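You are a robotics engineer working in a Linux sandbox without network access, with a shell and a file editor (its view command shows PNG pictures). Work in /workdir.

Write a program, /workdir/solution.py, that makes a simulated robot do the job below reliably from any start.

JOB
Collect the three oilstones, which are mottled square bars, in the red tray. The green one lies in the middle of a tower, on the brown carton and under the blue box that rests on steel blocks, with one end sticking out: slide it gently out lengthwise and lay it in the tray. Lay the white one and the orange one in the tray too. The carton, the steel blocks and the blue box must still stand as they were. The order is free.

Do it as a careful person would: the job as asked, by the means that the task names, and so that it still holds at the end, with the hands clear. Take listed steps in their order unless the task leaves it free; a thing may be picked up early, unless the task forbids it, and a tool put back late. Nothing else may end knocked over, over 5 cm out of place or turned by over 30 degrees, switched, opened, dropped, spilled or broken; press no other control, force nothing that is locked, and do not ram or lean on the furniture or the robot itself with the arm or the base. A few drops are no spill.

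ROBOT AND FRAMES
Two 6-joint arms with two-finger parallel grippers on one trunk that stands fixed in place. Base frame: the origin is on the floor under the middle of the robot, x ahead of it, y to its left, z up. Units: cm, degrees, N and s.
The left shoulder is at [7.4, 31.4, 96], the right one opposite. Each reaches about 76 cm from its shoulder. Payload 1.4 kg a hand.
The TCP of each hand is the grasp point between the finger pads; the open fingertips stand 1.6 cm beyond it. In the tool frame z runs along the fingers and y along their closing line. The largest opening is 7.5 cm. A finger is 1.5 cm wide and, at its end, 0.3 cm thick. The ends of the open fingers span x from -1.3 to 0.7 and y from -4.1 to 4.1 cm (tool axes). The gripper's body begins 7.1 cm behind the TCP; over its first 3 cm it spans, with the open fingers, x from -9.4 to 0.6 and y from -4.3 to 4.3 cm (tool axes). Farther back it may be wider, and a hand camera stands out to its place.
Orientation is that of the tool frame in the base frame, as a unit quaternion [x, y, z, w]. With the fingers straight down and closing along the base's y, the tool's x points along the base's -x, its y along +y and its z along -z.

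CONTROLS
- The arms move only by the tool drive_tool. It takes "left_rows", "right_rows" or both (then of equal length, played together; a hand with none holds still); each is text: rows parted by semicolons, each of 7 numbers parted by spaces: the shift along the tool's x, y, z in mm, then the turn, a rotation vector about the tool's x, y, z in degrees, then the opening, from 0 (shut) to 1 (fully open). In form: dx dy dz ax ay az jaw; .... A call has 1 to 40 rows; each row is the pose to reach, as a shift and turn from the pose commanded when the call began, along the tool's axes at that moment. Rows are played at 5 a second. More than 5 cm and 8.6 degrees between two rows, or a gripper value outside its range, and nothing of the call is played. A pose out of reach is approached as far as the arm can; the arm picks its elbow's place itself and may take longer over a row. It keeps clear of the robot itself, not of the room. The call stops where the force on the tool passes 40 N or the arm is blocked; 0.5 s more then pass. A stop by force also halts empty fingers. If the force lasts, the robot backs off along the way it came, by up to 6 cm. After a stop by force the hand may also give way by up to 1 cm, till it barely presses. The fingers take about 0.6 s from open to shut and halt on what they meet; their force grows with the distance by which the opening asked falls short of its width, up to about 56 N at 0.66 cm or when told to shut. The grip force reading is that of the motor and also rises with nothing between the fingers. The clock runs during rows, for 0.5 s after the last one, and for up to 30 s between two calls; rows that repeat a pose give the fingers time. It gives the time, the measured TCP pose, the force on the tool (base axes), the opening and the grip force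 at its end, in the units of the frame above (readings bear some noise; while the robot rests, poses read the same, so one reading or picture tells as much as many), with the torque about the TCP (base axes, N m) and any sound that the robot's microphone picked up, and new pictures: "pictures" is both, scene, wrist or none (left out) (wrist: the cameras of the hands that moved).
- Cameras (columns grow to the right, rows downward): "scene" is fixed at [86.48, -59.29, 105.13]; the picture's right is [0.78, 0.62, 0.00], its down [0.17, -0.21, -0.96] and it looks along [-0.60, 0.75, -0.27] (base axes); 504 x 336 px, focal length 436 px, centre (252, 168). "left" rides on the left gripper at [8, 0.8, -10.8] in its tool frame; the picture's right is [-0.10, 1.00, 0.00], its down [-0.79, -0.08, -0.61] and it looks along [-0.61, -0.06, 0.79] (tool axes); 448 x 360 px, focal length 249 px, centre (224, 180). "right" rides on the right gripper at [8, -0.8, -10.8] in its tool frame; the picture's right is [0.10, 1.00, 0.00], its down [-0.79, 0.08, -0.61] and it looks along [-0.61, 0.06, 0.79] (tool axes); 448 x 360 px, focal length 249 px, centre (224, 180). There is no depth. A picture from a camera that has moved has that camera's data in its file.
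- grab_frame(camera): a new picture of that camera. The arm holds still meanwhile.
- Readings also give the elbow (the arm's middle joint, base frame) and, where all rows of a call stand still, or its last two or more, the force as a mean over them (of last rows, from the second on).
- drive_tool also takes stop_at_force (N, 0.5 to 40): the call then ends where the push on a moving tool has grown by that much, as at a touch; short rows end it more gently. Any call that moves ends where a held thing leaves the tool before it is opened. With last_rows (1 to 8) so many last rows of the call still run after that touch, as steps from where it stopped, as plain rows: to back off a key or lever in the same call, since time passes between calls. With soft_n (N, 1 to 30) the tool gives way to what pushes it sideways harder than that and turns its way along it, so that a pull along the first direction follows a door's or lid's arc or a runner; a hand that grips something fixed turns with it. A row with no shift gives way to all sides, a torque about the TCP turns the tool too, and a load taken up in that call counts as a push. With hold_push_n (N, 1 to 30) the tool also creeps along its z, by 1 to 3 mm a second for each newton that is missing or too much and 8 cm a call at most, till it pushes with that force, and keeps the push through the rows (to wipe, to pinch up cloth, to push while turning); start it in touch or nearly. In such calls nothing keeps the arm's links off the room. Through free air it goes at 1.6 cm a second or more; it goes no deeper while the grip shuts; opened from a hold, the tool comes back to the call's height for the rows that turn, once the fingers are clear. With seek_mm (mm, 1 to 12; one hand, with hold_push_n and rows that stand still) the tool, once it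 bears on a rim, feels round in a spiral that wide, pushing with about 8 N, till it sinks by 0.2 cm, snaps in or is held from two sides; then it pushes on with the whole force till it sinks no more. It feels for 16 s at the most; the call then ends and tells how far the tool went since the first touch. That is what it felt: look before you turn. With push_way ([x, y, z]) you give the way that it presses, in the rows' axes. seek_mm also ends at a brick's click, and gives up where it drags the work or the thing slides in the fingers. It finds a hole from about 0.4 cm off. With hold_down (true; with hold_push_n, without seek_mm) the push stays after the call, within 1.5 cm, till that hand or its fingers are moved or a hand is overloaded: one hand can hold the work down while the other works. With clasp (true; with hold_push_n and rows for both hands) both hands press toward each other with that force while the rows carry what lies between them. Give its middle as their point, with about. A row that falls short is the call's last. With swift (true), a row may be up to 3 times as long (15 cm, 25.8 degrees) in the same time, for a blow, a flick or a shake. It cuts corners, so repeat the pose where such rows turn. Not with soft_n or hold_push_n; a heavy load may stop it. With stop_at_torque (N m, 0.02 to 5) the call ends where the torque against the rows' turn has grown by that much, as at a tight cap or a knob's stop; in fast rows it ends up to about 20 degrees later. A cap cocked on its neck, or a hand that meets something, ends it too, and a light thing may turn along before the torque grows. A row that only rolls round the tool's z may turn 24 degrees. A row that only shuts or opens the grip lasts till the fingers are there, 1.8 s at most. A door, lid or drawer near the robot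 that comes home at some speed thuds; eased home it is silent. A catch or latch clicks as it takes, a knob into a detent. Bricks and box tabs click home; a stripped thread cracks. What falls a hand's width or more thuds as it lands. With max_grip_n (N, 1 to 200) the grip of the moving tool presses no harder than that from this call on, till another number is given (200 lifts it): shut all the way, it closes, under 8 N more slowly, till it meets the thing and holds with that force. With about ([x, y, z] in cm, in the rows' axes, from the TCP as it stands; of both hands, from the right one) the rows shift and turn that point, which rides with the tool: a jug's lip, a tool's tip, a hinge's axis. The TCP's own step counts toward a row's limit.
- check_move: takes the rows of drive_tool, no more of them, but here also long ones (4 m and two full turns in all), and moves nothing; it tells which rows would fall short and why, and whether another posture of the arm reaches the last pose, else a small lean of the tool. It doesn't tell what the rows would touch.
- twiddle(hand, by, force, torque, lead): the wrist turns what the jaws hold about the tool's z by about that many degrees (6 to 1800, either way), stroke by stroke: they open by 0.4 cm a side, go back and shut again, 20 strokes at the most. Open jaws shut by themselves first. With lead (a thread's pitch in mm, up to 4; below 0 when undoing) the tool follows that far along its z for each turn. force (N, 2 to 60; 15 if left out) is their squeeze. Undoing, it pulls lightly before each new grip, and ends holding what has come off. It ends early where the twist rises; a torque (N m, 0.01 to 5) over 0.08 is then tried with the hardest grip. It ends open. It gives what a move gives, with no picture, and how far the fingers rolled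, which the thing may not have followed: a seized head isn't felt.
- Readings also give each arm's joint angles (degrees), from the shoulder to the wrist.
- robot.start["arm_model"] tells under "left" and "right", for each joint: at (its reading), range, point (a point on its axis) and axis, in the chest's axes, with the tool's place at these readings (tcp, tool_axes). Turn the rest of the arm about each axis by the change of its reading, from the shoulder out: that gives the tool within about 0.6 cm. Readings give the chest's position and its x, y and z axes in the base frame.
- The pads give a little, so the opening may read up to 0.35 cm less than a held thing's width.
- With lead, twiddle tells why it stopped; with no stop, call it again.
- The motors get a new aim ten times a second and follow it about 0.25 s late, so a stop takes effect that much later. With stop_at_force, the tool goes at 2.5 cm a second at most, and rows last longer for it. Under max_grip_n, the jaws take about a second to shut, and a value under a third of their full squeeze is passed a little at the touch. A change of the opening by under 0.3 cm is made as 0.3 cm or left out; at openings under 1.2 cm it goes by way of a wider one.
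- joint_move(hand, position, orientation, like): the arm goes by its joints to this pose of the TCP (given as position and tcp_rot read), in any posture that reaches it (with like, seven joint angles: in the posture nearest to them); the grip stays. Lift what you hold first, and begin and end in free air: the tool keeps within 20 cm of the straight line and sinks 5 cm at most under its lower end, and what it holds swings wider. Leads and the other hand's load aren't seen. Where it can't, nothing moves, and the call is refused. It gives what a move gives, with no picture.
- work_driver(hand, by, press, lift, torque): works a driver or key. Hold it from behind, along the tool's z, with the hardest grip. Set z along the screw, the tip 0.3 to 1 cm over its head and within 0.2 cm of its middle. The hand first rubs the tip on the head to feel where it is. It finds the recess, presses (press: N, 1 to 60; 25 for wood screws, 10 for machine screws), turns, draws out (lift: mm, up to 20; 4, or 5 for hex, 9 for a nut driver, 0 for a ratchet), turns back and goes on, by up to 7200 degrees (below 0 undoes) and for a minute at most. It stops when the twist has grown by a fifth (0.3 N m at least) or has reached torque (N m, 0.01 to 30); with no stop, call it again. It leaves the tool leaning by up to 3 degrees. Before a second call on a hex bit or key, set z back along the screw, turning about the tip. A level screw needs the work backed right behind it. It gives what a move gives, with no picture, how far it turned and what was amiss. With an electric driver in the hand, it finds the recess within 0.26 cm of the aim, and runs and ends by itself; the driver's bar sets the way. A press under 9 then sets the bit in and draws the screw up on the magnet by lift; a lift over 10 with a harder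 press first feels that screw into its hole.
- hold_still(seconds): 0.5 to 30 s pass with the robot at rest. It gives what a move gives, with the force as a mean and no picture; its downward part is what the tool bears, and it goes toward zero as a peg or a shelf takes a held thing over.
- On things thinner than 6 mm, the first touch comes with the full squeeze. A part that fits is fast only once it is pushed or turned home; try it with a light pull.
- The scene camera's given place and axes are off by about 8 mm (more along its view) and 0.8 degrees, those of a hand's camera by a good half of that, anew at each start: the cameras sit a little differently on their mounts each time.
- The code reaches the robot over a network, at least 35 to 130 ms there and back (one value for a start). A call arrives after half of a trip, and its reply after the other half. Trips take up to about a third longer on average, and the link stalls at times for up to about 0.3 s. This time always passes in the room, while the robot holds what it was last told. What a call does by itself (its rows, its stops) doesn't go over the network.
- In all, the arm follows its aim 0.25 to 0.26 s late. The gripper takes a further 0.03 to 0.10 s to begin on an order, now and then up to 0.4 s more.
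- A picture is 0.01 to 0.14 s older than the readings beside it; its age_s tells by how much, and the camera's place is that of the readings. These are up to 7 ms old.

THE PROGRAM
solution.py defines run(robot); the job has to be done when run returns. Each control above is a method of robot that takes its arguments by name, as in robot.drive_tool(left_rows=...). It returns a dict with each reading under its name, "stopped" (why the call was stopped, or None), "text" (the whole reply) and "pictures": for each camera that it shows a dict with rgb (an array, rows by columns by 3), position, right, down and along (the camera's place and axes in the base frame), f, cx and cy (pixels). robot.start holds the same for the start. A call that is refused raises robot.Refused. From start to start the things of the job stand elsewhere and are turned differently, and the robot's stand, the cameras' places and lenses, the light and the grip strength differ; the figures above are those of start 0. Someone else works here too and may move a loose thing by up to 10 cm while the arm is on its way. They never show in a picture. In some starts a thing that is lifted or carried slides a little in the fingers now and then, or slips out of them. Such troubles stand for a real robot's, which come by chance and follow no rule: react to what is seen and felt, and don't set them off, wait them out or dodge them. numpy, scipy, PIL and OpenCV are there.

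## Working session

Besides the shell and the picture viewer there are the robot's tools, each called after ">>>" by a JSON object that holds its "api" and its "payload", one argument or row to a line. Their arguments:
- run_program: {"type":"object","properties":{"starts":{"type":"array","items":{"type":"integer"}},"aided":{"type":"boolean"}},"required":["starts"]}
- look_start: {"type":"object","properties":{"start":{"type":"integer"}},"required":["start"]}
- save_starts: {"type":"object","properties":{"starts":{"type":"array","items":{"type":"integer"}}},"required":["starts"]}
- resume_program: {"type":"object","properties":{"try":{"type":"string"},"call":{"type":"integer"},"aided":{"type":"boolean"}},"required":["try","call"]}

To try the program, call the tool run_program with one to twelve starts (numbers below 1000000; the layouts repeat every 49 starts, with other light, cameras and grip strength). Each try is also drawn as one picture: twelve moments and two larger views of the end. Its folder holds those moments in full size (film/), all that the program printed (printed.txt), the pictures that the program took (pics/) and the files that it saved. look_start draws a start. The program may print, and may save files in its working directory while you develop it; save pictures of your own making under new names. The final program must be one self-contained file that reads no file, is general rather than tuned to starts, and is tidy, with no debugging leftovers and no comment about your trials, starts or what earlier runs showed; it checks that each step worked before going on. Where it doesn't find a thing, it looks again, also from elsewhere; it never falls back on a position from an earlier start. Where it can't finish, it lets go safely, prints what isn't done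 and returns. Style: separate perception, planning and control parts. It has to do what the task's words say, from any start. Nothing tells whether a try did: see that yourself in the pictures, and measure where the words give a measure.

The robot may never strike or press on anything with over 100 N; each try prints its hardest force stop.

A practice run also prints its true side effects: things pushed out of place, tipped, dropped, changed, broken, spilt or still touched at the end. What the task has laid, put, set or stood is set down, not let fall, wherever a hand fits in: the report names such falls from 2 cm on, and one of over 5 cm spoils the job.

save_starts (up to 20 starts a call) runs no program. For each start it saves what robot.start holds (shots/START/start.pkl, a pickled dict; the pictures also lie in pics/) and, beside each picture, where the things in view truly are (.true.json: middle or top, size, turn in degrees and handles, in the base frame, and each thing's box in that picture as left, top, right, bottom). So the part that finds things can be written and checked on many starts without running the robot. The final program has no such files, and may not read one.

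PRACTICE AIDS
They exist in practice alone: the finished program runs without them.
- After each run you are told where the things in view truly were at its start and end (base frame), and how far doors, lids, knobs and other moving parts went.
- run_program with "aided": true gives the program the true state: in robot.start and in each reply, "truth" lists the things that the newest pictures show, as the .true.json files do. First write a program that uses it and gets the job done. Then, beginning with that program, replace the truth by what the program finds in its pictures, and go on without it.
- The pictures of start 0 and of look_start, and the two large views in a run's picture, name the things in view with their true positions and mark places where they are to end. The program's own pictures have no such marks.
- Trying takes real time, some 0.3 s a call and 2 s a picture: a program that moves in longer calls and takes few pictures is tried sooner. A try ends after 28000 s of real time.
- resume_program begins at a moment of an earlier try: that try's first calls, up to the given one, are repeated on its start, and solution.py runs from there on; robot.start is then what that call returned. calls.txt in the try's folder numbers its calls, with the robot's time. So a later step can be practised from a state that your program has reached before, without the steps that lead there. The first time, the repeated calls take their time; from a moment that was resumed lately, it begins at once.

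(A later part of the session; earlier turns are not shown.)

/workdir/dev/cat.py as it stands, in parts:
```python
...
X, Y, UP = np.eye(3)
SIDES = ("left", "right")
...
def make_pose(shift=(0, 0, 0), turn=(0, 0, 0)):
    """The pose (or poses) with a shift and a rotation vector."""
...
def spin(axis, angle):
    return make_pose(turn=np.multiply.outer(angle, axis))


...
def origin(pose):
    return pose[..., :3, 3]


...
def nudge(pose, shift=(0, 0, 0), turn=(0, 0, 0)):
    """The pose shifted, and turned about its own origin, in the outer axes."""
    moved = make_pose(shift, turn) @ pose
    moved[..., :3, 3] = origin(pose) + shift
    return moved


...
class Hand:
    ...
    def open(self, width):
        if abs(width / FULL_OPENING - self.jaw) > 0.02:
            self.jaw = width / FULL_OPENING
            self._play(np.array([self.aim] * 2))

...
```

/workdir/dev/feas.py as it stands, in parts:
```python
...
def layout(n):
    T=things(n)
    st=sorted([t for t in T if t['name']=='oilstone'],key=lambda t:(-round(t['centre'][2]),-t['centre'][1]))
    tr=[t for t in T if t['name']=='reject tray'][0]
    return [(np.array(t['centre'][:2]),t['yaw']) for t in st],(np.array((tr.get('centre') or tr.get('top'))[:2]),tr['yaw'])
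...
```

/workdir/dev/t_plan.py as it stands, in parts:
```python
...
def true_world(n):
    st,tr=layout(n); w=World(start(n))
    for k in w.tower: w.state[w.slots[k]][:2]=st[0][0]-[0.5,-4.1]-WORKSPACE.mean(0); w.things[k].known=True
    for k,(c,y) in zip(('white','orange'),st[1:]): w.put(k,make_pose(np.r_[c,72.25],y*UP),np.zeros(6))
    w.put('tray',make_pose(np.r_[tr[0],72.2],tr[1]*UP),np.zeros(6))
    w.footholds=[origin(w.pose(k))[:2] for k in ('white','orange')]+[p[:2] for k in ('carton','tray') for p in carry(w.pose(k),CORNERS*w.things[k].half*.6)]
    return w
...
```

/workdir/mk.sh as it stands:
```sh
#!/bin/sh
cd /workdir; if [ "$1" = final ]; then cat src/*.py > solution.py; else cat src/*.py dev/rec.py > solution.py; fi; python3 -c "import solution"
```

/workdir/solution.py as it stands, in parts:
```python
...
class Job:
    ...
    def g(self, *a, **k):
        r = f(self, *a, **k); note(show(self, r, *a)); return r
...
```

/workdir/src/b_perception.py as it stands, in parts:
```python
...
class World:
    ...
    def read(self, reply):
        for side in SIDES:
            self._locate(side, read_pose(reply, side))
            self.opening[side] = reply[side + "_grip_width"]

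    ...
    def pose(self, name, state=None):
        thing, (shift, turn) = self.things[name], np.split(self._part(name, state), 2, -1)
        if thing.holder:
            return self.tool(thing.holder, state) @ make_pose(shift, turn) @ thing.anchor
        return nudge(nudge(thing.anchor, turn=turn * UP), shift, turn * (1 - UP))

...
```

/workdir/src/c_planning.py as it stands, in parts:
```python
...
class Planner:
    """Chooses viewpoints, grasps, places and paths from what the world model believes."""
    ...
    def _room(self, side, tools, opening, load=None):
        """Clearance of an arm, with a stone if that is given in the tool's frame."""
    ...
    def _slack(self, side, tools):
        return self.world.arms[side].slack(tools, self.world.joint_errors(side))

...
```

View /workdir/start0/pics/000_scene.png

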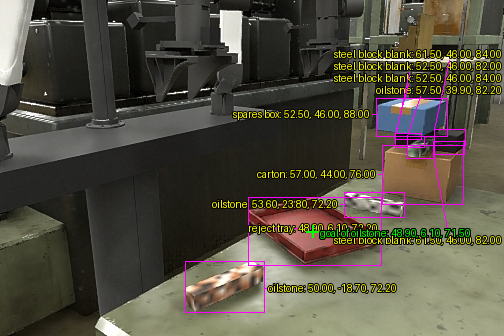

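```bash
cd /workdir && ./mk.sh && ls runs/009_start2 runs/009_start2/film | head -40 && cat dev/truth.py dev/feas.py dev/mont.py dev/t_seq.py dev/t_scene.py
```

```text
runs/009_start2:
calls.txt
film
film.png
log.pkl
notes.txt
pics
printed.txt
solution.py

runs/009_start2/film:
00_0s.png
01_21s.png
02_66s.png
03_92s.png
04_127s.png
05_175s.png
06_259s.png
07_322s.png
08_399s.png
09_497s.png
10_693s.png
11_797s.png
import pickle,json,glob,os,sys
import numpy as np
def things(n):
    T={}
    for c in ['scene','left','right']:
        for t in json.load(open(f'/workdir/shots/{n}/pics/000_{c}.true.json'))['things']:
            if 'centre' in t: T[(t['name'],tuple(t['centre']))]=t
            elif t['name']=='reject tray': T[('traytop',)]=t
    return list(T.values())
def start(n): return pickle.load(open(f'/workdir/shots/{n}/start.pkl','rb'))
if __name__=='__main__':
  for n in sorted(int(x) for x in os.listdir('/workdir/shots')):
    s=start(n); T=things(n)
    st=sorted([t for t in T if t['name']=='oilstone'],key=lambda t:-t['centre'][1])
    tr=[t for t in T if t['name']=='reject tray']
    bx=[t for t in T if t['name']=='spares box']
    print(n,' '.join(f"({t['centre'][0]:.0f},{t['centre'][1]:.0f},{t['centre'][2]:.0f},{t['yaw']:.0f})" for t in st),'tray',[( (t.get('centre') or t.get('top'))[:2],t['yaw']) for t in tr][:1],'box',[(t['centre'],t['yaw']) for t in bx], set(t['name'] for t in T)-{'oilstone','reject tray','spares box','carton','steel block blank'} or '')
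import sys; sys.path.insert(0,'/workdir/dev')
from lib0 import *; from truth import *
def layout(n):
    T=things(n)
    st=sorted([t for t in T if t['name']=='oilstone'],key=lambda t:(-round(t['centre'][2]),-t['centre'][1]))
    tr=[t for t in T if t['name']=='reject tray'][0]
    return [(np.array(t['centre'][:2]),t['yaw']) for t in st],(np.array((tr.get('centre') or tr.get('top'))[:2]),tr['yaw'])
def ok(side,p,R,m=0.7,jm=4):
    q,mm=ik(side,p,R); return (mm>m)&((q>LIM[:,0]+jm)&(q<LIM[:,1]-jm)).all(-1)
def tool(a,n,th,sg):
    c,s=np.cos(np.radians(th)),np.sin(np.radians(th))
    return frame(a*c-n*s,sg*(a*s+n*c))
def rng(v): return '%d-%d'%(min(v),max(v)) if v else '-'
if __name__=='__main__':
  rows=[]
  for n in range(49):
    st,tr=layout(n); g=np.r_[st[0][0],82.25]; a=np.array([0,1.,0])
    out=[]
    for side,rho,sg in [('left',0,1),('left',15,1),('left',30,1),('left',0,-1),('left',15,-1),('left',90,1),('left',90,-1),('right',0,-1),('right',15,-1),('right',90,1),('right',90,-1)]:
        nn=np.array([-np.sin(np.radians(rho)),0,np.cos(np.radians(rho))])
        good=[]
        for th in range(20,111,5):
            R=tool(a,nn,th,sg); p=g-a*4.8+nn*0.5
            if ok(side,np.array([p-a*d for d in (0,3,6,9)]),R).all(): good.append(th)
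        out.append('%s%d%s:%-7s'%(side[0].upper(),rho,'A' if sg>0 else 'B',rng(good)))
    rows.append((g[0],'%2d (%2.0f,%2.0f) '%(n,g[0],g[1])+' '.join(out)))
  for r in sorted(rows): print(r[1])
import sys,pickle,numpy as np,cv2
def mont(ims,cols,fn,scale=1.0):
    h=max(i.shape[0] for i in ims); w=max(i.shape[1] for i in ims)
    rows=(len(ims)+cols-1)//cols
    M=np.zeros((rows*h,cols*w,3),np.uint8)
    for k,i in enumerate(ims):
        r,c=divmod(k,cols); M[r*h:r*h+i.shape[0],c*w:c*w+i.shape[1]]=i
    if scale!=1: M=cv2.resize(M,None,fx=scale,fy=scale,interpolation=cv2.INTER_CUBIC if scale>1 else cv2.INTER_AREA)
    cv2.imwrite(fn,M[...,::-1])
if __name__=='__main__':
    cam=sys.argv[1]; a,b=int(sys.argv[2]),int(sys.argv[3])
    ims=[]
    for n in range(a,b):
        s=pickle.load(open(f'shots/{n}/start.pkl','rb'))
        im=s['pictures'][cam]['rgb'].copy()
        cv2.putText(im,str(n),(5,20),0,0.7,(255,255,0),2)
        ims.append(im)
    mont(ims,4,sys.argv[4])
exec(open('/workdir/dev/pt.py').read())
st=int(sys.argv[1]); show=[int(a) for a in sys.argv[2:]]
log,s=pickle.load(open('runs/006_start%d/log.pkl'%st,'rb')); w=World(s)
w.observe(Picture('scene',s['pictures']['scene']),sought=['carton','tray'])
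ims=[]
for k,(tag,side,rd,d,T) in enumerate(log):
    w.read(rd); pic=Picture(side,d); LOG.clear(); t0=time.time()
    before={n:invert(w.tool(side))@w.pose(n) for n in w.things}
    f=w.observe(pic,sought=[n for n in ('white','orange') if not w.things[n].known or tag=='stone14'])
    out=[]
    for n in ('green','tray','white','orange'):
        if n in f:
            g=gap(before[n],invert(w.tool(side))@w.pose(n)); e=terr(w,n,T)
            out.append('%s d%.1f/%.1f e%.1f/%.1f'%(n[0],np.linalg.norm(g[:3]),np.linalg.norm(g[3:]),np.linalg.norm(e[:3]),e[3]))
    print(k,tag,side[0],'%.1fs'%(time.time()-t0),'; '.join(out),'|',' '.join(LOG))
    if k in show: ims.append(draw(w,pic,d['rgb'],str(k)))
for side in SIDES: print(side,w.joint_errors(side),w._part((side,'mount'),None))
if ims: mont(ims,4,'/workdir/dev/v.png')
exec(open('/workdir/dev/pt.py').read())
ims=[]
for n in range(int(sys.argv[1]),int(sys.argv[2])):
    s=start(n); w=World(s); t0=time.time(); LOG.clear()
    pic=Picture('scene',s['pictures']['scene']); f=w.observe(pic,sought=['carton','tray','white','orange'])
    T=truth_things(n); e={k:terr(w,k,T) for k in ('box','tray','white','orange') if w.things[k].known}; dup=len(e)==4 and np.linalg.norm(origin(w.pose('white'))-origin(w.pose('orange')))<8
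    bad=dup or len(e)<4 or any(np.hypot(*v[:2])>6 or abs(v[3])>15 for v in e.values())
    if bad or len(sys.argv)>3: print(n,'BAD' if bad else '   ','%.1fs'%(time.time()-t0),' '.join('%s %.1f/%.0f'%(k[0],np.hypot(*v[:2]),v[3]) for k,v in e.items()),'|',' '.join(LOG))
    if bad: ims.append(draw(w,pic,s['pictures']['scene']['rgb'],str(n)))
if ims: mont(ims[:9],3,'/workdir/dev/v.png')
```

>>> {"api": "run_program", "payload": {
  "starts": [2,19],
  "aided": true
}}

```text
start 2: the program ran to its end; ended at 240 s after 145 calls; force stops 0; side effects: none; picture: runs/010_start2/film.png
truly, at the start (base frame, cm): oilstone middle [49.1, 25.9, 82.2], turned -90.0 degrees; reject tray top [46.9, -9.0, 71.5], turned -19.0 degrees; oilstone middle [46.8, 10.7, 72.2], turned 132.0 degrees; oilstone middle [49.6, -24.5, 72.2], turned 170.0 degrees; spares box middle [44.1, 32.0, 88.0], turned -90.0 degrees; steel block blank middle [44.1, 32.0, 84.0], turned -90.0 degrees; reject tray middle [46.9, -9.0, 72.2], turned -19.0 degrees; steel block blank middle [44.1, 32.0, 82.0], turned -90.0 degrees; steel block blank middle [53.1, 32.0, 84.0], turned -90.0 degrees; steel block blank middle [53.1, 32.0, 82.0], turned -90.0 degrees; carton middle [48.6, 30.0, 76.0], turned -85.0 degrees
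truly, at the end (base frame, cm): oilstone middle [43.4, -12.2, 72.7], turned 161.0 degrees; oilstone middle [46.7, -9.1, 72.7], turned 160.0 degrees; oilstone middle [48.7, -5.3, 72.7], turned 162.0 degrees; spares box middle [44.1, 32.0, 88.0], turned -90.0 degrees; steel block blank middle [44.1, 32.0, 84.0], turned -90.0 degrees; steel block blank middle [44.1, 32.0, 82.0], turned -90.0 degrees; steel block blank middle [53.1, 32.0, 84.0], turned -90.0 degrees; steel block blank middle [53.1, 32.0, 82.0], turned -90.0 degrees; carton middle [48.6, 30.0, 76.0], turned -85.0 degrees
not done: []

start 19: the program ran to its end; ended at 264 s after 159 calls; force stops 0; side effects: none; picture: runs/010_start19/film.png
truly, at the start (base frame, cm): oilstone middle [58.1, 25.9, 82.2], turned -90.0 degrees; reject tray top [58.6, 0.8, 71.5], turned 96.0 degrees; oilstone middle [40.0, -0.8, 72.2], turned 176.0 degrees; oilstone middle [49.7, -24.6, 72.2], turned -52.0 degrees; spares box middle [53.1, 32.0, 88.0], turned -90.0 degrees; steel block blank middle [53.1, 32.0, 84.0], turned -90.0 degrees; steel block blank middle [53.1, 32.0, 82.0], turned -90.0 degrees; steel block blank middle [62.1, 32.0, 84.0], turned -90.0 degrees; steel block blank middle [62.1, 32.0, 82.0], turned -90.0 degrees; carton middle [57.6, 30.0, 76.0], turned -85.0 degrees
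truly, at the end (base frame, cm): oilstone middle [59.5, 0.5, 72.7], turned 171.0 degrees; reject tray top [58.6, 0.8, 71.5], turned 96.0 degrees; oilstone middle [58.2, 5.6, 72.7], turned 170.0 degrees; oilstone middle [59.8, -4.0, 72.7], turned -8.0 degrees; spares box middle [53.1, 32.0, 88.0], turned -90.0 degrees; steel block blank middle [53.1, 32.0, 84.0], turned -90.0 degrees; steel block blank middle [53.1, 32.0, 82.0], turned -90.0 degrees; steel block blank middle [62.1, 32.0, 84.0], turned -90.0 degrees; carton middle [57.6, 30.0, 76.0], turned -85.0 degrees; steel block blank middle [62.1, 32.0, 82.0], turned -90.0 degrees
the white stone is not where it was
the place for the orange stone has changed
not done: []
```

View /workdir/runs/010_start19/film.png

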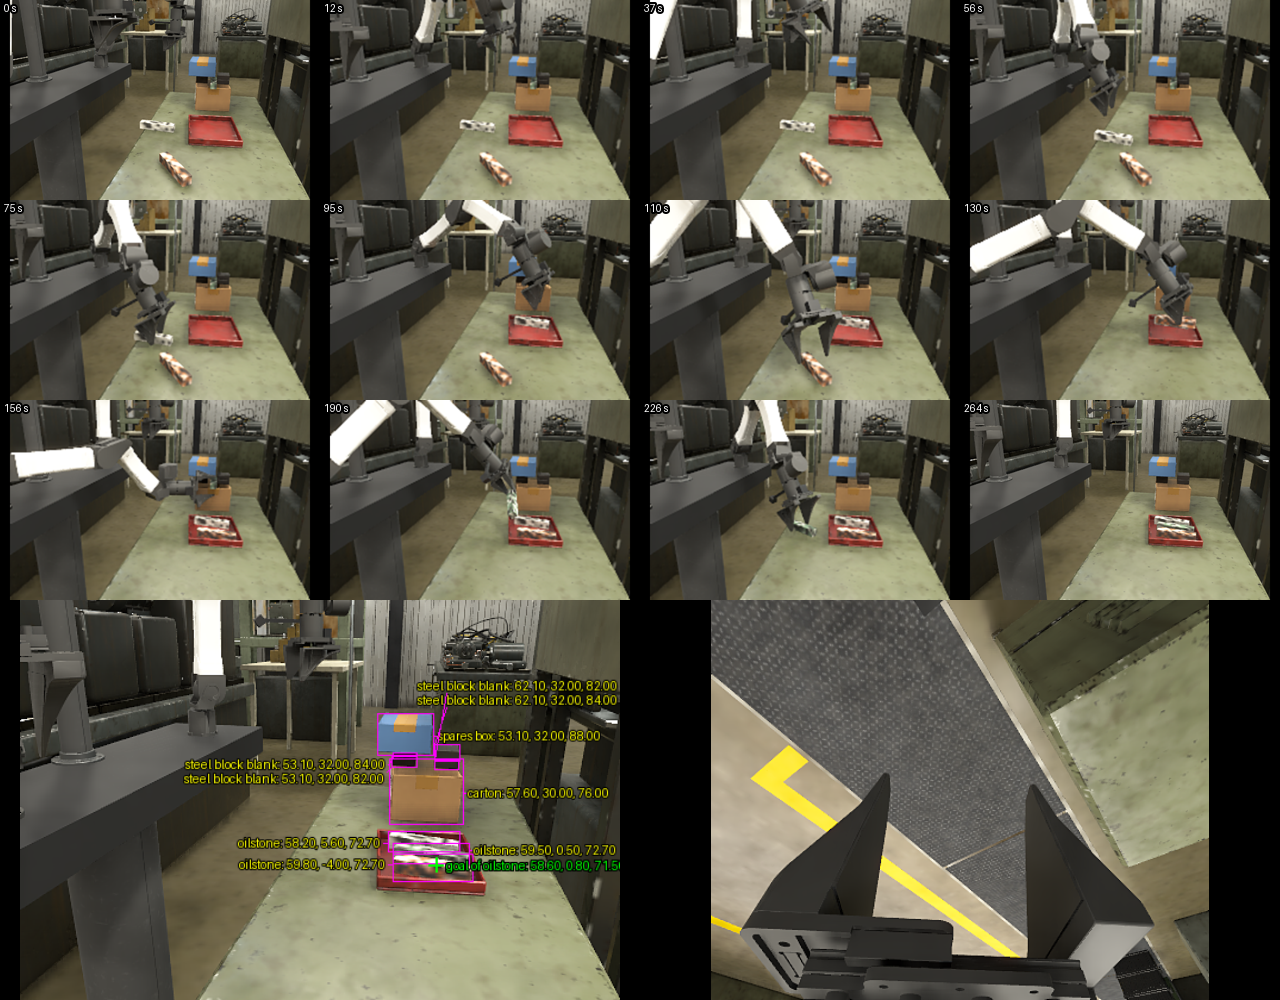

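```bash
cd /workdir && cat runs/010_start19/notes.txt | cut -c1-260
```

```text
1: LOOK#0 s 1s b d30.8/0.4 e(-2.0 2.7 -0.1 0); t d1.1/83.9 e(-2.0 1.4 -0.1 0); g d30.8/0.4 e(-1.9 2.7 -0.0 0) | c+ 0.69/0.62/1.0/1 t+ 0.71/0.79/1.0/1
5: LOOK#1 l 2s b d3.8/4.4 e(-1.0 1.0 -0.3 -0); t d4.0/4.6 e(-1.1 0.5 -0.3 -0); w d17.3/3.6 e(-1.1 0.3 -0.2 1); g d3.8/4.4 e(-0.9 0.9 -0.2 -0) | c 0.62/0.19/0.5/7 t 0.81/0.75/0.7/6 w+ 0.75/0.73/0.5/0 !o+ 0.60/0.07/0.4/0
7: LOOK#2 l 1s b d0.8/0.4 e(-0.7 0.8 -0.2 -0); t d0.7/0.4 e(-0.9 0.4 -0.2 -0); g d0.8/0.4 e(-0.7 0.7 -0.1 -0) | c 0.68/0.34/0.9/8 t 0.74/0.00/0.2/2 !o+ 0.51/0.00/0.4/1
9: LOOK#3 l 1s b d0.2/0.2 e(-0.6 0.6 -0.1 -0); t d0.3/0.2 e(-0.7 0.2 -0.1 -0); g d0.2/0.2 e(-0.6 0.6 -0.1 -0) | c 0.41/0.00/0.3/1 t 0.66/0.81/1.0/2 !o+ 0.20/0.32/0.4/0
12: LOOK#4 r 2s b d0.6/0.6 e(-0.5 0.7 -0.1 -0); t d0.5/0.7 e(-0.6 0.3 -0.1 -0); w d0.4/0.5 e(-0.6 0.2 -0.1 0); g d0.6/0.6 e(-0.4 0.6 -0.1 -0) | c 0.55/0.23/0.7/1 t 0.75/0.84/0.6/1 w 0.90/0.80/1.0/0 !o+ 0.36/0.22/0.9/0
14: LOOK#5 r 1s b d0.1/0.2 e(-0.5 0.7 -0.1 -0); t d0.2/0.2 e(-0.6 0.3 -0.1 0); g d0.2/0.2 e(-0.5 0.6 -0.1 -0) | c 0.68/0.00/0.4/1 t 0.72/0.88/0.9/0 !o+ 0.21/0.51/0.4/0
16: LOOK#6 r 1s t d1.0/1.0 e(-0.2 0.4 -0.1 0); w d0.7/1.1 e(-0.2 0.4 -0.1 1); o d28.0/52.3 e(0.1 0.3 -0.1 1) | t 0.69/0.87/0.9/2 w 0.88/0.51/0.3/5 o+ 0.75/0.76/0.9/0
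16: PICK white L s-0 t33 cost 6.6
19: settle [-0.26  0.22 -0.23  0.24 -0.08  0.15]
20: LOOK#7 l 1s b d0.6/0.2 e(-0.4 0.8 -0.3 0); t d0.5/0.2 e(-0.3 0.4 -0.3 0); o d0.5/0.2 e(0.1 0.3 -0.2 1); g d0.5/0.2 e(-0.4 0.8 -0.2 0) | c 0.69/0.25/0.4/3 t 0.64/0.61/0.6/1 !w+ 0.28/0.46/0.9/2 o 0.56/0.58/1.0/1
20: SETBACK the white stone is not where it was
22: LOOK#8 l 1s b d0.3/0.5 e(-0.4 0.8 -0.3 0); t d0.3/0.5 e(-0.2 0.4 -0.3 0); w d9.0/4.5 e(-0.2 0.2 -0.0 1); o d0.2/0.5 e(0.2 0.2 -0.2 1); g d0.3/0.5 e(-0.3 0.8 -0.2 0) | c 0.58/0.05/0.3/1 t 0.69/0.71/0.8/3 w+ 0.62/0.61/1.0/3 o 0.63/0.75/1.0/2
22: PICK white L s-0 t33 cost 6.8
23: settle [ 0.06  0.35 -0.17  0.24  0.28  0.2 ]
24: LOOK#9 l 1s t d0.3/0.4 e(-0.1 0.4 -0.4 0); w d0.5/1.3 e(-0.3 0.2 0.2 1); o d0.4/0.4 e(0.3 0.1 -0.3 1) | t 0.61/0.67/0.8/3 w 0.78/0.46/1.0/3 o 0.59/0.36/0.7/1
26: settle [ 0.16 -0.1   0.07 -0.08 -0.3  -0.16]
27: LOOK#10 l 1s t d0.2/0.2 e(-0.1 0.4 -0.4 0); w d0.2/0.5 e(-0.2 0.2 0.1 1); o d0.3/0.2 e(0.3 0.1 -0.3 1) | t 0.52/0.66/0.7/0 w 0.62/0.47/1.0/4 o 0.57/0.36/0.6/2
32: settle [ 0.02  0.04 -0.07 -0.14 -0.12 -0.1 ]
33: LOOK#11 l 1s t d0.2/0.2 e(-0.1 0.3 -0.4 0); w d0.2/0.3 e(-0.2 0.1 0.0 1); o d0.3/0.2 e(0.3 0.1 -0.4 1) | t 0.49/0.67/0.6/1 w 0.75/0.43/1.0/5 o 0.49/0.00/0.3/1
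35: settle [ 0.06  0.03  0.03  0.07  0.08 -0.13]
39: SHUT 2.46
41: LOOK#12 l 1s t d0.2/0.3 e(-0.1 0.3 -0.4 0); w* d0.1/0.2 e(-0.2 0.2 -0.0 -0); o d0.2/0.3 e(0.3 0.1 -0.4 1) | t 0.55/0.67/0.5/1 w 0.74/0.28/0.5/0 o 0.60/0.52/1.0/1
41: PLACES white (True, array([-5.  ,  0.  ,  0.55,  0.  ,  0.  , 75.  ])) cost 3.7
43: settle [-0.08  0.05  0.09  0.19  0.26 -0.02]
44: LOOK#13 l 1s t d0.3/0.4 e(-0.0 0.3 -0.5 0); w* d0.0/0.2 e(-0.1 0.3 -0.4 1) | t 0.79/0.73/0.4/5 w 0.83/0.49/0.5/0
45: settle [ 0.18 -0.11  0.02  0.   -0.3  -0.34]
46: LOOK#14 l 1s t d0.1/0.2 e(0.0 0.3 -0.4 0); w* d0.0/0.0 e(-0.1 0.3 -0.4 1) | t 0.75/0.65/0.4/1 w 0.77/0.47/0.5/0
51: LOOK#15 l 0s t d0.1/0.1 e(-0.0 0.2 -0.4 0); w d0.1/0.2 e(0.4 0.1 -0.4 1) | t 0.79/0.73/0.5/1 w 0.86/0.53/0.7/0
51: PICK orange R s-0 t40 cost 6.0
53: settle [ 0.13  0.15 -0.15  0.2   0.2  -0.  ]
54: LOOK#16 r 0s o d0.4/0.3 e(0.4 0.1 -0.4 1) | o 0.77/0.57/1.0/2
55: settle [ 0.02 -0.1   0.14 -0.09  0.18 -0.1 ]
56: LOOK#17 r 0s o d0.1/0.2 e(0.4 0.1 -0.3 1) | o 0.76/0.63/1.0/2
57: settle [-0.03 -0.06  0.05 -0.18 -0.01 -0.02]
58: LOOK#18 r 0s o d0.1/0.3 e(0.4 0.1 -0.4 1) | o 0.83/0.24/1.0/2
59: settle [-0.06 -0.07  0.09  0.22 -0.2   0.1 ]
63: SHUT 2.46
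65: LOOK#19 r 0s o* d0.1/0.4 e(0.4 0.1 -0.3 1) | o 0.90/0.36/0.3/1
65: PLACES orange (True, array([ 5.  ,  0.  ,  0.55,  0.  ,  0.  , 75.  ])) cost 2.8
67: settle [-0.02  0.02 -0.06  0.03  0.41  0.17]
68: LOOK#20 r 1s t d0.6/0.3 e(0.2 0.4 -0.6 0); w d0.8/0.4 e(0.3 0.4 -0.3 1); o* d0.0/0.2 e(0.7 0.5 -0.5 1) | t 0.70/0.53/0.4/6 w 0.88/0.43/0.6/4 o 0.83/0.28/0.3/0
69: settle [-0.03  0.18  0.05 -0.39  0.4   0.15]
70: LOOK#21 r 1s t d1.0/1.1 e(1.1 0.6 -0.5 1); w d0.1/0.2 e(0.4 0.4 -0.3 1) | t+ 0.63/0.37/0.4/1 w 0.92/0.36/0.6/1 !o+ 0.39/0.66/0.6/1
70: SETBACK the place for the orange stone has changed
72: LOOK#22 r 1s t d0.1/0.3 e(1.1 0.5 -0.6 1); w d0.1/0.2 e(0.4 0.4 -0.3 1); o* d0.0/0.1 e(0.7 0.4 -0.4 1) | t 0.69/0.40/0.4/0 w 0.90/0.35/0.6/3 o 0.85/0.33/0.3/0
72: PLACES orange (True, array([ 5.  ,  0.  ,  0.55,  0.  ,  0.  , 75.  ])) cost 3.0
75: settle [-0.19 -0.23 -0.59 -0.04  0.36 -0.02]
76: LOOK#23 r 1s t d0.0/0.2 e(1.1 0.6 -0.6 1); w d0.1/0.1 e(0.4 0.5 -0.3 1); o* d0.0/0.0 e(0.6 0.4 -0.5 1) | t 0.74/0.55/0.4/1 w 0.90/0.44/0.6/1 o 0.84/0.29/0.3/0
78: settle [ 0.1   0.07  0.15  0.09 -0.19  0.01]
79: LOOK#24 r 1s t d0.2/0.0 e(1.1 0.6 -0.6 1); w d0.2/0.1 e(0.4 0.5 -0.4 1); o* d0.0/0.1 e(0.6 0.5 -0.5 1) | t 0.63/0.34/0.4/2 w 0.91/0.27/0.5/1 o 0.52/0.50/0.3/0
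84: LOOK#25 r 1s t d0.1/0.1 e(1.0 0.6 -0.6 1); w d0.1/0.1 e(0.5 0.5 -0.4 1); o d0.2/0.3 e(0.9 0.4 -0.5 1) | t 0.71/0.60/0.4/2 w 0.93/0.40/0.5/1 o 0.83/0.47/0.7/1
84: PICK green R s-5 t-10 r-90 cost 16.7
86: settle [ 0.14 -0.08  0.14  0.4  -0.29 -0.1 ]
87: LOOK#26 r 0s b d0.7/0.6 e(0.0 0.9 -0.6 0); g d0.7/0.6 e(0.1 0.9 -0.5 0) | c 0.58/0.32/0.7/14
89: settle [ 0.05  0.07 -0.01  0.01  0.04  0.06]
90: LOOK#27 r 0s b d0.3/0.3 e(0.0 1.0 -0.6 0); g d0.3/0.3 e(0.2 1.0 -0.5 0) | c 0.47/0.25/0.7/6
94: settle [-0.11  0.05  0.04 -0.11  0.05  0.17]
95: LOOK#28 r 0s b d0.3/0.2 e(0.0 1.0 -0.6 0); g d0.3/0.4 e(0.2 1.0 -0.5 0) | c 0.47/0.21/0.8/6
99: settle [-0.06 -0.09 -0.19 -0.06 -0.07 -0.05]
103: SHUT 2.44
104: LOOK#29 r 1s b d0.1/0.1 e(0.0 1.0 -0.6 0); g* d0.3/1.3 e(0.4 1.1 -0.5 -1) | c 0.32/0.20/0.2/1 g 0.91/0.43/0.5/1
105: settle [ 0.04 -0.1   0.08  0.27 -0.13 -0.63]
106: settle [0.04 0.07 0.07 0.19 0.04 0.68]
107: settle [ 0.02  0.2  -0.02  0.01  0.2   0.03]
108: settle [-0.09  0.24  0.08 -0.06 -0.16  0.01]
109: settle [ 0.04  0.05  0.07  0.15 -0.02  0.56]
110: settle [-0.08  0.23  0.01  0.22 -0.07  0.5 ]
111: settle [-0.    0.11  0.07 -0.17  0.23  0.48]
112: settle [-0.09  0.22 -0.05  0.2   0.03  0.58]
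115: settle [ 0.1   0.06 -0.48 -1.22  0.86  0.05]
116: LOOK#30 r 1s t d0.3/0.7 e(1.0 0.6 -0.6 1); w d0.5/0.5 e(0.7 0.6 -0.5 1); o d0.2/0.6 e(0.8 0.5 -0.5 0); g* d0.0/0.1 e(0.5 1.1 -0.2 -1) | t 0.76/0.53/0.4/4 w 0.72/0.31/0.9/9 o 0.89/0.00/0.3/1 g 0.85/0.01/0.5/0
116: PLACES green (False, array([ 42.  ,  -1.  ,  71.63,   0.  ,   0.  , -30.5 ])) cost 11.0
120: settle [-0.02  0.29  0.24  0.53 -0.01  0.18]
121: LOOK#31 r 1s g* d0.0/0.2 e(0.5 0.9 -0.4 2) | !t+ 0.73/0.00/0.1/0 g 0.75/0.54/0.5/0
123: settle [-0.16 -0.1   0.14 -0.63  0.3  -0.07]
124: LOOK#32 r 1s g* d0.0/0.1 e(0.4 0.8 -0.5 0) | !t 0.00/0.00/0.0/0 g 0.83/0.57/0.5/0
129: LOOK#33 r 0s g d0.2/0.1 e(0.2 0.7 -0.6 2) | g 0.78/0.50/0.9/0
129: PICK green L s2 t33 cost 5.6
132: settle [-0.03  0.02 -0.02  0.07 -0.2   0.12]
133: LOOK#34 l 1s t d0.2/0.4 e(0.9 0.7 -0.7 1); w d0.2/0.3 e(0.6 0.6 -0.5 1); o d0.2/0.4 e(0.7 0.5 -0.5 0); g d0.5/0.5 e(0.2 0.5 -0.5 1) | t 0.72/0.58/0.8/1 w 0.57/0.60/0.9/1 o 0.49/0.16/0.4/0 g 0.61/0.50/1.0/4
134: settle [-0.05 -0.12  0.11 -0.36 -0.43 -0.19]
135: LOOK#35 l 1s t d0.2/0.1 e(0.9 0.6 -0.6 1); w d0.1/0.1 e(0.6 0.6 -0.5 1); g d0.1/0.3 e(0.2 0.4 -0.5 2) | t 0.66/0.59/0.7/2 w 0.50/0.41/0.9/1 g 0.67/0.42/1.0/1
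137: settle [-0.03 -0.02 -0.08  0.1  -0.01 -0.12]
138: LOOK#36 l 1s t d0.1/0.2 e(0.9 0.6 -0.6 1); w d0.1/0.2 e(0.6 0.6 -0.5 1); g d0.1/0.4 e(0.3 0.4 -0.5 2) | t 0.69/0.55/0.4/1 w 0.50/0.47/0.7/0 g 0.70/0.26/1.0/1
138: settle [-0.07  0.02 -0.1   0.2   0.43 -0.1 ]
142: SHUT 2.44
144: LOOK#37 l 1s t d0.1/0.1 e(0.9 0.7 -0.6 1); w d0.1/0.1 e(0.6 0.6 -0.5 1); o d0.1/0.1 e(0.7 0.4 -0.5 0); g* d0.2/0.3 e(0.4 0.3 -0.4 1) | t 0.75/0.52/0.6/2 w 0.51/0.38/1.0/0 o 0.49/0.14/0.6/0 g 0.80/0.28/0.4/0
144: PLACES green (True, array([ 0.  , -0.  ,  0.55,  0.  , -0.  , 75.  ])) cost 2.2
146: settle [-0.17 -0.05 -0.12  0.38  0.53 -0.2 ]
147: LOOK#38 l 1s t d0.2/0.1 e(0.8 0.7 -0.6 1); o d0.1/0.1 e(0.7 0.5 -0.5 0); g* d0.0/0.2 e(0.5 1.0 -0.0 1) | t 0.61/0.61/0.6/2 !w 0.14/0.41/0.9/2 o 0.56/0.39/0.7/5 g 0.76/0.04/0.4/1
150: settle [ 0.52 -0.2   0.54 -0.37 -1.05 -0.06]
151: LOOK#39 l 1s t d0.2/0.4 e(0.9 0.7 -0.6 1); w d0.2/0.5 e(0.6 0.7 -0.5 1); o d0.3/0.4 e(0.7 0.5 -0.5 0); g* d0.0/0.1 e(0.5 0.7 -0.2 0) | t 0.61/0.48/0.5/3 w 0.71/0.42/0.9/9 o 0.78/0.16/0.5/2 g 0.64/0.08/0.4/0
156: LOOK#40 l 1s t d0.1/0.1 e(0.8 0.7 -0.6 1); w d0.1/0.1 e(0.6 0.7 -0.5 1); o d0.1/0.1 e(0.7 0.5 -0.5 0); g d0.2/0.1 e(0.4 0.7 -0.5 1) | t 0.73/0.64/0.6/1 w 0.72/0.53/0.7/1 o 0.77/0.38/1.0/0 g 0.73/0.35/0.9/0
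158: LOOK#41 l 1s t d0.5/0.6 e(0.8 0.7 -0.6 1); w d0.5/0.5 e(0.6 0.7 -0.5 1); o d0.5/0.5 e(0.7 0.5 -0.5 0); g d0.5/0.5 e(0.5 0.6 -0.5 1) | t 0.67/0.85/1.0/5 w 0.84/0.69/1.0/0 o 0.80/0.44/1.0/1 g 0.62/0.30/1.0/0
```

```bash
cd /workdir && export OMP_NUM_THREADS=1 OPENBLAS_NUM_THREADS=1 && python3 - <<'E'
import sys; sys.path.insert(0,'dev')
from feas import layout
for n in range(49):
    st,tr=layout(n)
    print(n,'g(%.0f,%.0f)'%tuple(st[0][0]),' '.join('(%.0f,%.0f|%.0f)'%(*c,(y+90)%180-90) for c,y in st[1:]),'T(%.0f,%.0f|%.0f)'%(*tr[0],(tr[1]+90)%180-90), end='\n' if n%2 else '     ')
E
(python3 dev/t_plan.py $(seq 0 2 48) > /tmp/p0.txt &  python3 dev/t_plan.py $(seq 1 2 47) > /tmp/p1.txt; wait); sort -n /tmp/p0.txt /tmp/p1.txt
```

```text
0 g(58,40) (54,24|7) (50,-19|77) T(49,6|-24)     1 g(56,21) (40,10|-60) (39,-39|-74) T(57,-13|51)
2 g(49,26) (47,11|-48) (50,-24|-10) T(47,-9|-19)     3 g(48,25) (44,9|-23) (52,-24|-37) T(44,-7|18)
4 g(58,25) (48,13|-81) (56,-37|42) T(56,-6|89)     5 g(52,23) (56,11|3) (47,-28|60) T(57,-7|30)
6 g(58,35) (49,24|-14) (58,-12|-7) T(52,-0|-4)     7 g(63,26) (47,20|-72) (61,-25|35) T(68,-5|-16)
8 g(68,21) (47,-0|-39) (67,-32|-41) T(66,-13|-81)     9 g(62,21) (49,13|-86) (50,-35|58) T(68,-13|34)
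10 g(64,31) (48,14|43) (57,-16|-90) T(72,-1|87)     11 g(42,31) (37,21|2) (41,-28|42) T(47,6|53)
12 g(58,13) (54,-3|-21) (53,-39|-33) T(50,-21|-72)     13 g(67,31) (43,14|-64) (64,-32|-10) T(69,-7|73)
14 g(64,26) (56,12|79) (66,-25|78) T(49,-8|-4)     15 g(56,21) (42,2|0) (57,-29|39) T(60,-6|74)
16 g(58,32) (46,17|-31) (46,-25|-2) T(46,-3|-84)     17 g(60,26) (45,13|-37) (44,-24|-88) T(65,-16|66)
18 g(52,35) (49,20|-3) (53,-25|64) T(57,6|-23)     19 g(58,26) (40,-1|-4) (50,-25|-52) T(59,1|-84)
20 g(54,26) (35,15|87) (57,-15|-6) T(56,-2|3)     21 g(52,37) (52,27|-11) (40,-17|25) T(54,1|69)
22 g(72,21) (55,12|-44) (58,-36|-66) T(72,-1|-89)     23 g(58,17) (54,2|-70) (55,-37|-13) T(50,-18|-88)
24 g(58,37) (54,26|35) (54,-10|9) T(48,10|0)     25 g(52,16) (50,0|-10) (50,-30|-24) T(45,-14|12)
26 g(77,26) (77,14|19) (64,-34|-86) T(70,-8|-10)     27 g(52,38) (46,25|-46) (55,-18|88) T(60,5|17)
28 g(71,31) (67,16|6) (56,-22|-41) T(56,-1|-81)     29 g(48,20) (42,8|62) (47,-33|37) T(50,-15|-18)
30 g(73,21) (52,6|79) (74,-35|-8) T(68,-12|70)     31 g(63,31) (44,12|-89) (61,-28|0) T(55,-9|54)
32 g(56,21) (38,8|-66) (46,-30|2) T(60,-3|-29)     33 g(48,18) (38,5|-34) (50,-29|66) T(53,-10|-1)
34 g(62,21) (57,9|56) (61,-36|25) T(68,-14|-8)     35 g(58,41) (51,27|-23) (58,-17|4) T(56,4|-80)
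36 g(52,13) (52,3|12) (41,-41|-19) T(52,-19|68)     37 g(48,27) (49,19|13) (40,-22|0) T(50,-6|46)
38 g(49,26) (41,5|9) (42,-34|15) T(52,-10|-9)     39 g(58,35) (48,23|43) (52,-24|53) T(48,6|-4)
40 g(52,26) (47,10|-82) (49,-29|22) T(49,-14|0)     41 g(52,33) (44,23|-9) (57,-21|-40) T(57,1|38)
42 g(48,18) (40,8|-13) (47,-36|6) T(53,-23|7)     43 g(58,18) (59,8|18) (47,-35|-6) T(61,-15|-65)
44 g(66,31) (69,17|78) (52,-26|-79) T(59,-3|-85)     45 g(62,26) (43,17|-11) (58,-22|71) T(67,-1|-46)
46 g(48,31) (43,18|27) (49,-21|-50) T(45,-1|39)     47 g(61,26) (56,4|-4) (65,-20|-75) T(49,-11|2)
48 g(59,26) (47,7|7) (56,-28|68) T(55,-5|-7)     0 ok  2s w:L s-0 t12>T 6 | o:R s0 t33>T 6 | g:L s-4 t-10 r-8 o5>T 8
1 ok  3s w:R s0 t24>T 5 | o:R s0 t12 g-20>T 7 | g:R s-5 t-10 r-90>(44,-32) 17 | g:R s0 t24>T 5
2 ok  3s w:L s0 t-0>T 6 | o:R s0 t12>T 5 | g:L s-4 t-0>T 7
3 ok  6s w:L s0 t24>T 5 | o:R s0 t-0 g-20>T 6 | g:L s-4 t-0>(48,11) 15 | g:L s-5 t-0>T 8
4 ok  4s w:L s-2 t33 g20>T 9 | o:R s-0 t24>T 6 | g:R s-5 t-10 r-90>T l10 14
5 ok  3s w:L s2 t45>T 10 | o:R s0 t-0>T 6 | g:R s-5 t-10 r-90>T l25 13
6 ok  2s w:L s-2 t-0 o5>T 7 | o:R s-0 t33 o4>T 7 | g:L s-4 t-10 r-8 o5>T 9
7 BAD 2s w:L s4 t45 o5>T 7 | o: NONE | g: NONE
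8 ok  3s w:R s-0 t45>T 7 | o:R s0 t45>T 6 | g:L s-5 t-10 r-90>(54,3) 17 | g:R s-0 t45>T 5
9 ok  5s w:L s2 t-10 r12>(54,-1) l12 16 | w:R s-0 t45>T 6 | o:R s-0 t33 g20>T 8 | g:R s-5 t-10 r-90>(55,-25) 17 | g:R s2 t40>T 6
10 BAD 2s w:L s0 t-0>(54,14) 24 | w:R s4 t45>T l12 9 | o:L s4 t45 r-12 g20>T l10 13 | g: NONE
11 ok  3s w:L s4 t-0 g-20>T 7 | o:R s4 t12 g36>T 9 | g:L s-4 t-10>T 6
12 ok  4s w:R s-0 t24>T 5 | o:R s0 t12>T 5 | g:L s-5 t-10 r-90>(53,-1) l12 19 | g:R s-0 t24>T 5
13 BAD 1s w:R s2 t45 r-12 g36>T l25 15 | o:R s4 t45>T 7 | g: NONE
14 BAD 1s w:R s4 t45>T 7 | o:R s0 t45 g-20>T 8 | g: NONE
15 BAD 1s w:R s-0 t24>T 6 | o:R s0 t40>T 7 | g: NOPLACE
16 ok  3s w:L s-0 t12>T 5 | o:R s-0 t-0>T 5 | g:L s-4 t-0 r-8 o4>T 11
17 ok  3s w:R s2 t24 r-12>T 10 | o:R s0 t45>T 7 | g:R s-5 t-10 r-90>(50,-8) 16 | g:R s0 t33>T 6
18 ok  4s w:L s2 t24>T 5 | o:R s-2 t-28>T 6 | g:L s-4 t-10>(62,25) 40 | g:L s0 t24 r-12 g20 o5>T 11
19 ok  2s w:L s0 t33>T 7 | o:R s-0 t33>T 5 | g:R s-5 t-10 r-90>(55,-18) 16 | g:R s-0 t40>T 5
20 ok  7s w:L s0 t33>T 5 | o:L s4 t45 g-20 o5>(42,14) l25 22 | o:R s0 t33>T 6 | g:L s-5 t-0 r-8 o5>(43,17) l25 23 | g:R s4 t33>T 7
21 ok  4s w:L s0 t33 r-12 o5>T 10 | o:R s-0 t-10>T 4 | g:L s-4 t-0>(51,22) 14 | g:L s-0 t24>T 5
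22 BAD 1s w:R s4 t45 r-12 g36>T l12 20 | o:R s4 t45>T l12 9 | g: NONE
23 ok  4s w:R s0 t-10 r-12>T 6 | o:R s-0 t12>T 5 | g:R s-5 t-10 r-90>T 8
24 ok  3s w:L s2 t24>T 5 | o:L s-5 t-0 r-12 g20>T 11 | g:L s-5 t-0 r-8 o5>T l10 12
25 ok  2s w:R s2 t24>T 6 | o:R s0 t-0>T 4 | g:R s4 t45 r-8 o4>T 11
26 BAD 1s w: NONE | o:R s4 t45 g36>T l12 12 | g: NONE
27 ok  3s w:L s-2 t-10>T 10 | o:R s-0 t40 g20>T 9 | g:L s-4 t-20>T 8
28 ok  3s w:L s-0 t45>T 7 | o:R s0 t33>T 8 | g:L s-5 t-10 r-90>T l10 12
29 ok  3s w:R s2 t24>T 5 | o:R s0 t12>T 4 | g:R s4 t45>(52,-1) 18 | g:R s0 t-10>T 5
30 BAD 1s w:R s2 t45>T l25 13 | o:R s4 t45>T 6 | g: NONE
31 BAD 3s w:R s0 t33>T 5 | o:R s-0 t33>(50,9) 39 | o:L s-0 t-0>T l25 14 | g: NONE
32 ok  3s w:L s-0 t40>T 6 | o:R s-4 t-10 r12 g20>T 10 | g:R s-5 t-10 r-90>T l12 11
33 ok  2s w:R s-0 t12>T 5 | o:R s2 t-0>T 6 | g:R s4 t45>T 8
34 BAD 5s w:R s4 t40>T l25 19 | o:R s-2 t-28 g36>T l12 17 | g:R s-5 t-10 r-90>(64,4) l25 45 | g:L s-0 t45>(63,6) 40 | g:L s-0 t40>(63,9) 40
35 ok  3s w:L s-0 t33>T 6 | o:R s4 t33>T 7 | g:L s-5 t-20 r-8 o5>T 9
36 ok  1s w:R s4 t45>T 9 | o:R s-0 t-0>T 5 | g:R s4 t45>T 8
37 ok  4s w:L s4 t40 g20 o5>T 9 | o:R s-0 t-0>T 4 | g:L s-4 t-0>(46,9) 14 | g:R s-0 t24>T 5
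38 ok  3s w:R s0 t12>T 6 | o:R s-0 t-10>T 5 | g:L s-4 t-10>T l12 8
39 ok  3s w:L s4 t-0>T 6 | o:R s2 t24>T 6 | g:L s-4 t-10 r-8 o5>T 9
40 ok  4s w:R s0 t33>T 5 | o:R s-4 t-0 g36>T 10 | g:R s-5 t-10 r-90>(52,0) 19 | g:R s2 t-10 o5>T 6
41 ok  4s w:L s-0 t33>T l12 7 | o:R s-4 t40 g-36>T 10 | g:L s-4 t-10>T 7
42 ok  2s w:R s-2 t-20>T 6 | o:R s-0 t-0 o5>T 6 | g:R s4 t45>T l12 9
43 ok  3s w:R s4 t45>T 8 | o:R s2 t24>T 6 | g:R s-5 t-10 r-90>(52,-29) 17 | g:R s-0 t24>T 5
44 BAD 1s w: NONE | o:R s-0 t33>T 6 | g: NONE
45 ok  2s w:R s2 t45 g20>T 10 | o:R s4 t45>T 7 | g:R s-5 t-10 r-90>(61,-15) 19 | g:R s2 t45>T 6
46 ok  4s w:L s2 t24>T 5 | o:R s-0 t12>T 5 | g:L s-4 t-10>T 6
47 ok  1s w:R s-0 t40>T 6 | o:R s0 t-10 r12 g20>T 9 | g:R s-5 t-10 r-90>T 10
48 ok  3s w:R s4 t24 o5>T 6 | o:R s4 t-0>T 6 | g:R s-5 t-10 r-90>(60,-22) 45 | g:R s4 t12 r12 g-20>T 10
```

```bash
cd /workdir && export OMP_NUM_THREADS=1 OPENBLAS_NUM_THREADS=1 && cat > dev/t_green.py <<'E'
exec(open('/workdir/dev/t_plan.py').read().split("if __name__")[0])
w=true_world(0); print(w.arms['left'].limits.T, w.arms['right'].limits.T)
for n in map(int,sys.argv[1:]):
    w=true_world(n); P=Planner(w); S=w.pose('green'); print('layout',n,origin(S))
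    for side in SIDES:
      for r,flip in ((-90,0),(-90,180),(90,0),(90,180)):
        row=[]
        for t in (-30,-20,-15,-10,-5,0,5,10,20,30,40):
            best=None
            for s in np.arange(-6.0,-3,0.1):
                g=make_pose([s,0,0])@spin(X,r)@make_pose([0,0,0.6])@spin(UP,flip)@spin(Y,t)@spin(X,180); T=nudge(S@g,0.3*UP)
                room=P._room(side,T[None],6.0)[0][0]
                if room>0.3: best=(s,T,room)
            if best is None: continue
            s,T,room=best
            sl=[P._slack(side,nudge(T,-d*Y)) for d in (0,4,9,12)]
            back=T@make_pose(-7*UP)
            if min(sl[:3])>0.2: row.append('t%d s%.1f sl%.1f/%.1f/%.1f b%.1f/%.1f'%(t,s,sl[0],sl[2],sl[3],P._slack(side,back),P._room(side,back[None],6.0)[0][0]))
        if row: print(' ',side[0],r,flip,'; '.join(row))
E
python3 dev/t_green.py 7 10 13 14 22 26 30 31 44
```

```text
[[-148.  -88.    2.  -88.    2. -118.]
 [ 173.  118.  175.   88.  178.  118.]] [[-148.  -88.    2.  -88.    2. -118.]
 [ 173.  118.  175.   88.  178.  118.]]
layout 7 [62.8  25.9  82.25]
  l -90 0 t-30 s-5.6 sl4.7/5.3/3.6 b2.8/3.3; t-20 s-5.3 sl3.1/5.6/6.6 b0.6/2.1; t-15 s-5.2 sl2.4/4.8/5.8 b-0.3/1.5; t-10 s-5.1 sl1.8/4.0/5.0 b-1.2/1.0; t-5 s-5.0 sl1.2/3.3/4.2 b-2.0/0.4; t0 s-5.5 sl0.9/2.9/3.7 b-2.6/0.4
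  r -90 0 t-30 s-5.6 sl1.0/6.2/6.0 b6.1/3.3; t-20 s-5.3 sl0.6/6.3/5.8 b6.6/2.1; t-15 s-5.2 sl0.2/6.1/5.9 b5.9/1.5
layout 10 [64.1  30.9  82.25]
  l -90 0 t-30 s-5.6 sl4.3/6.6/5.3 b2.0/3.3; t-20 s-5.3 sl2.8/4.8/5.7 b0.0/2.1; t-15 s-5.2 sl2.2/4.0/4.8 b-0.9/1.5; t-10 s-5.1 sl1.6/3.3/4.1 b-1.6/1.0; t-5 s-5.0 sl1.1/2.7/3.4 b-2.3/0.4; t0 s-5.5 sl0.8/2.3/3.0 b-2.8/0.4
layout 13 [67.1  30.9  82.25]
  l -90 0 t-30 s-5.6 sl5.9/4.3/2.9 b3.5/3.3; t-20 s-5.3 sl4.4/6.4/5.7 b1.5/2.1; t-15 s-5.2 sl3.7/5.6/6.4 b0.6/1.5; t-10 s-5.1 sl3.2/4.8/5.6 b-0.1/1.0; t-5 s-5.0 sl2.7/4.2/4.9 b-0.8/0.4; t0 s-5.5 sl2.3/3.8/4.5 b-1.2/0.4
layout 14 [64.4  25.9  82.25]
  l -90 0 t-30 s-5.6 sl5.6/4.0/2.4 b3.5/3.3; t-20 s-5.3 sl3.9/6.5/5.3 b1.4/2.1; t-15 s-5.2 sl3.2/5.6/6.6 b0.4/1.5; t-10 s-5.1 sl2.6/4.8/5.8 b-0.5/1.0; t-5 s-5.0 sl2.0/4.1/5.0 b-1.2/0.4; t0 s-5.5 sl1.7/3.6/4.5 b-1.8/0.4
layout 22 [71.8  20.9  82.25]
  l -90 0 t-10 s-5.1 sl5.0/1.0/-0.5 b4.3/1.0; t-5 s-5.0 sl6.1/2.2/0.7 b3.4/0.4; t0 s-5.5 sl6.6/3.1/1.6 b2.8/0.4
layout 26 [76.6  25.9  82.25]
  l -90 0 t-5 s-5.0 sl3.2/0.3/-0.9 b4.9/0.4; t0 s-5.5 sl3.9/1.1/-0.1 b4.3/0.4
layout 30 [72.8  20.9  82.25]
  l -90 0 t-10 s-5.1 sl4.1/0.2/-1.3 b4.8/1.0; t-5 s-5.0 sl5.2/1.4/-0.1 b3.9/0.4; t0 s-5.5 sl5.9/2.2/0.7 b3.3/0.4
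layout 31 [62.9  30.9  82.25]
  l -90 0 t-30 s-5.6 sl3.7/5.9/6.2 b1.5/3.3; t-20 s-5.3 sl2.2/4.2/5.1 b-0.5/2.1; t-15 s-5.2 sl1.6/3.4/4.2 b-1.4/1.5; t-10 s-5.1 sl1.0/2.7/3.5 b-2.2/1.0; t-5 s-5.0 sl0.5/2.1/2.8 b-3.0/0.4
layout 44 [65.9  30.9  82.25]
  l -90 0 t-30 s-5.6 sl5.3/5.3/3.9 b2.9/3.3; t-20 s-5.3 sl3.7/5.7/6.6 b0.9/2.1; t-15 s-5.2 sl3.1/4.9/5.8 b0.0/1.5; t-10 s-5.1 sl2.5/4.2/5.0 b-0.7/1.0; t-5 s-5.0 sl2.1/3.6/4.3 b-1.4/0.4; t0 s-5.5 sl1.7/3.2/3.8 b-1.9/0.4
```

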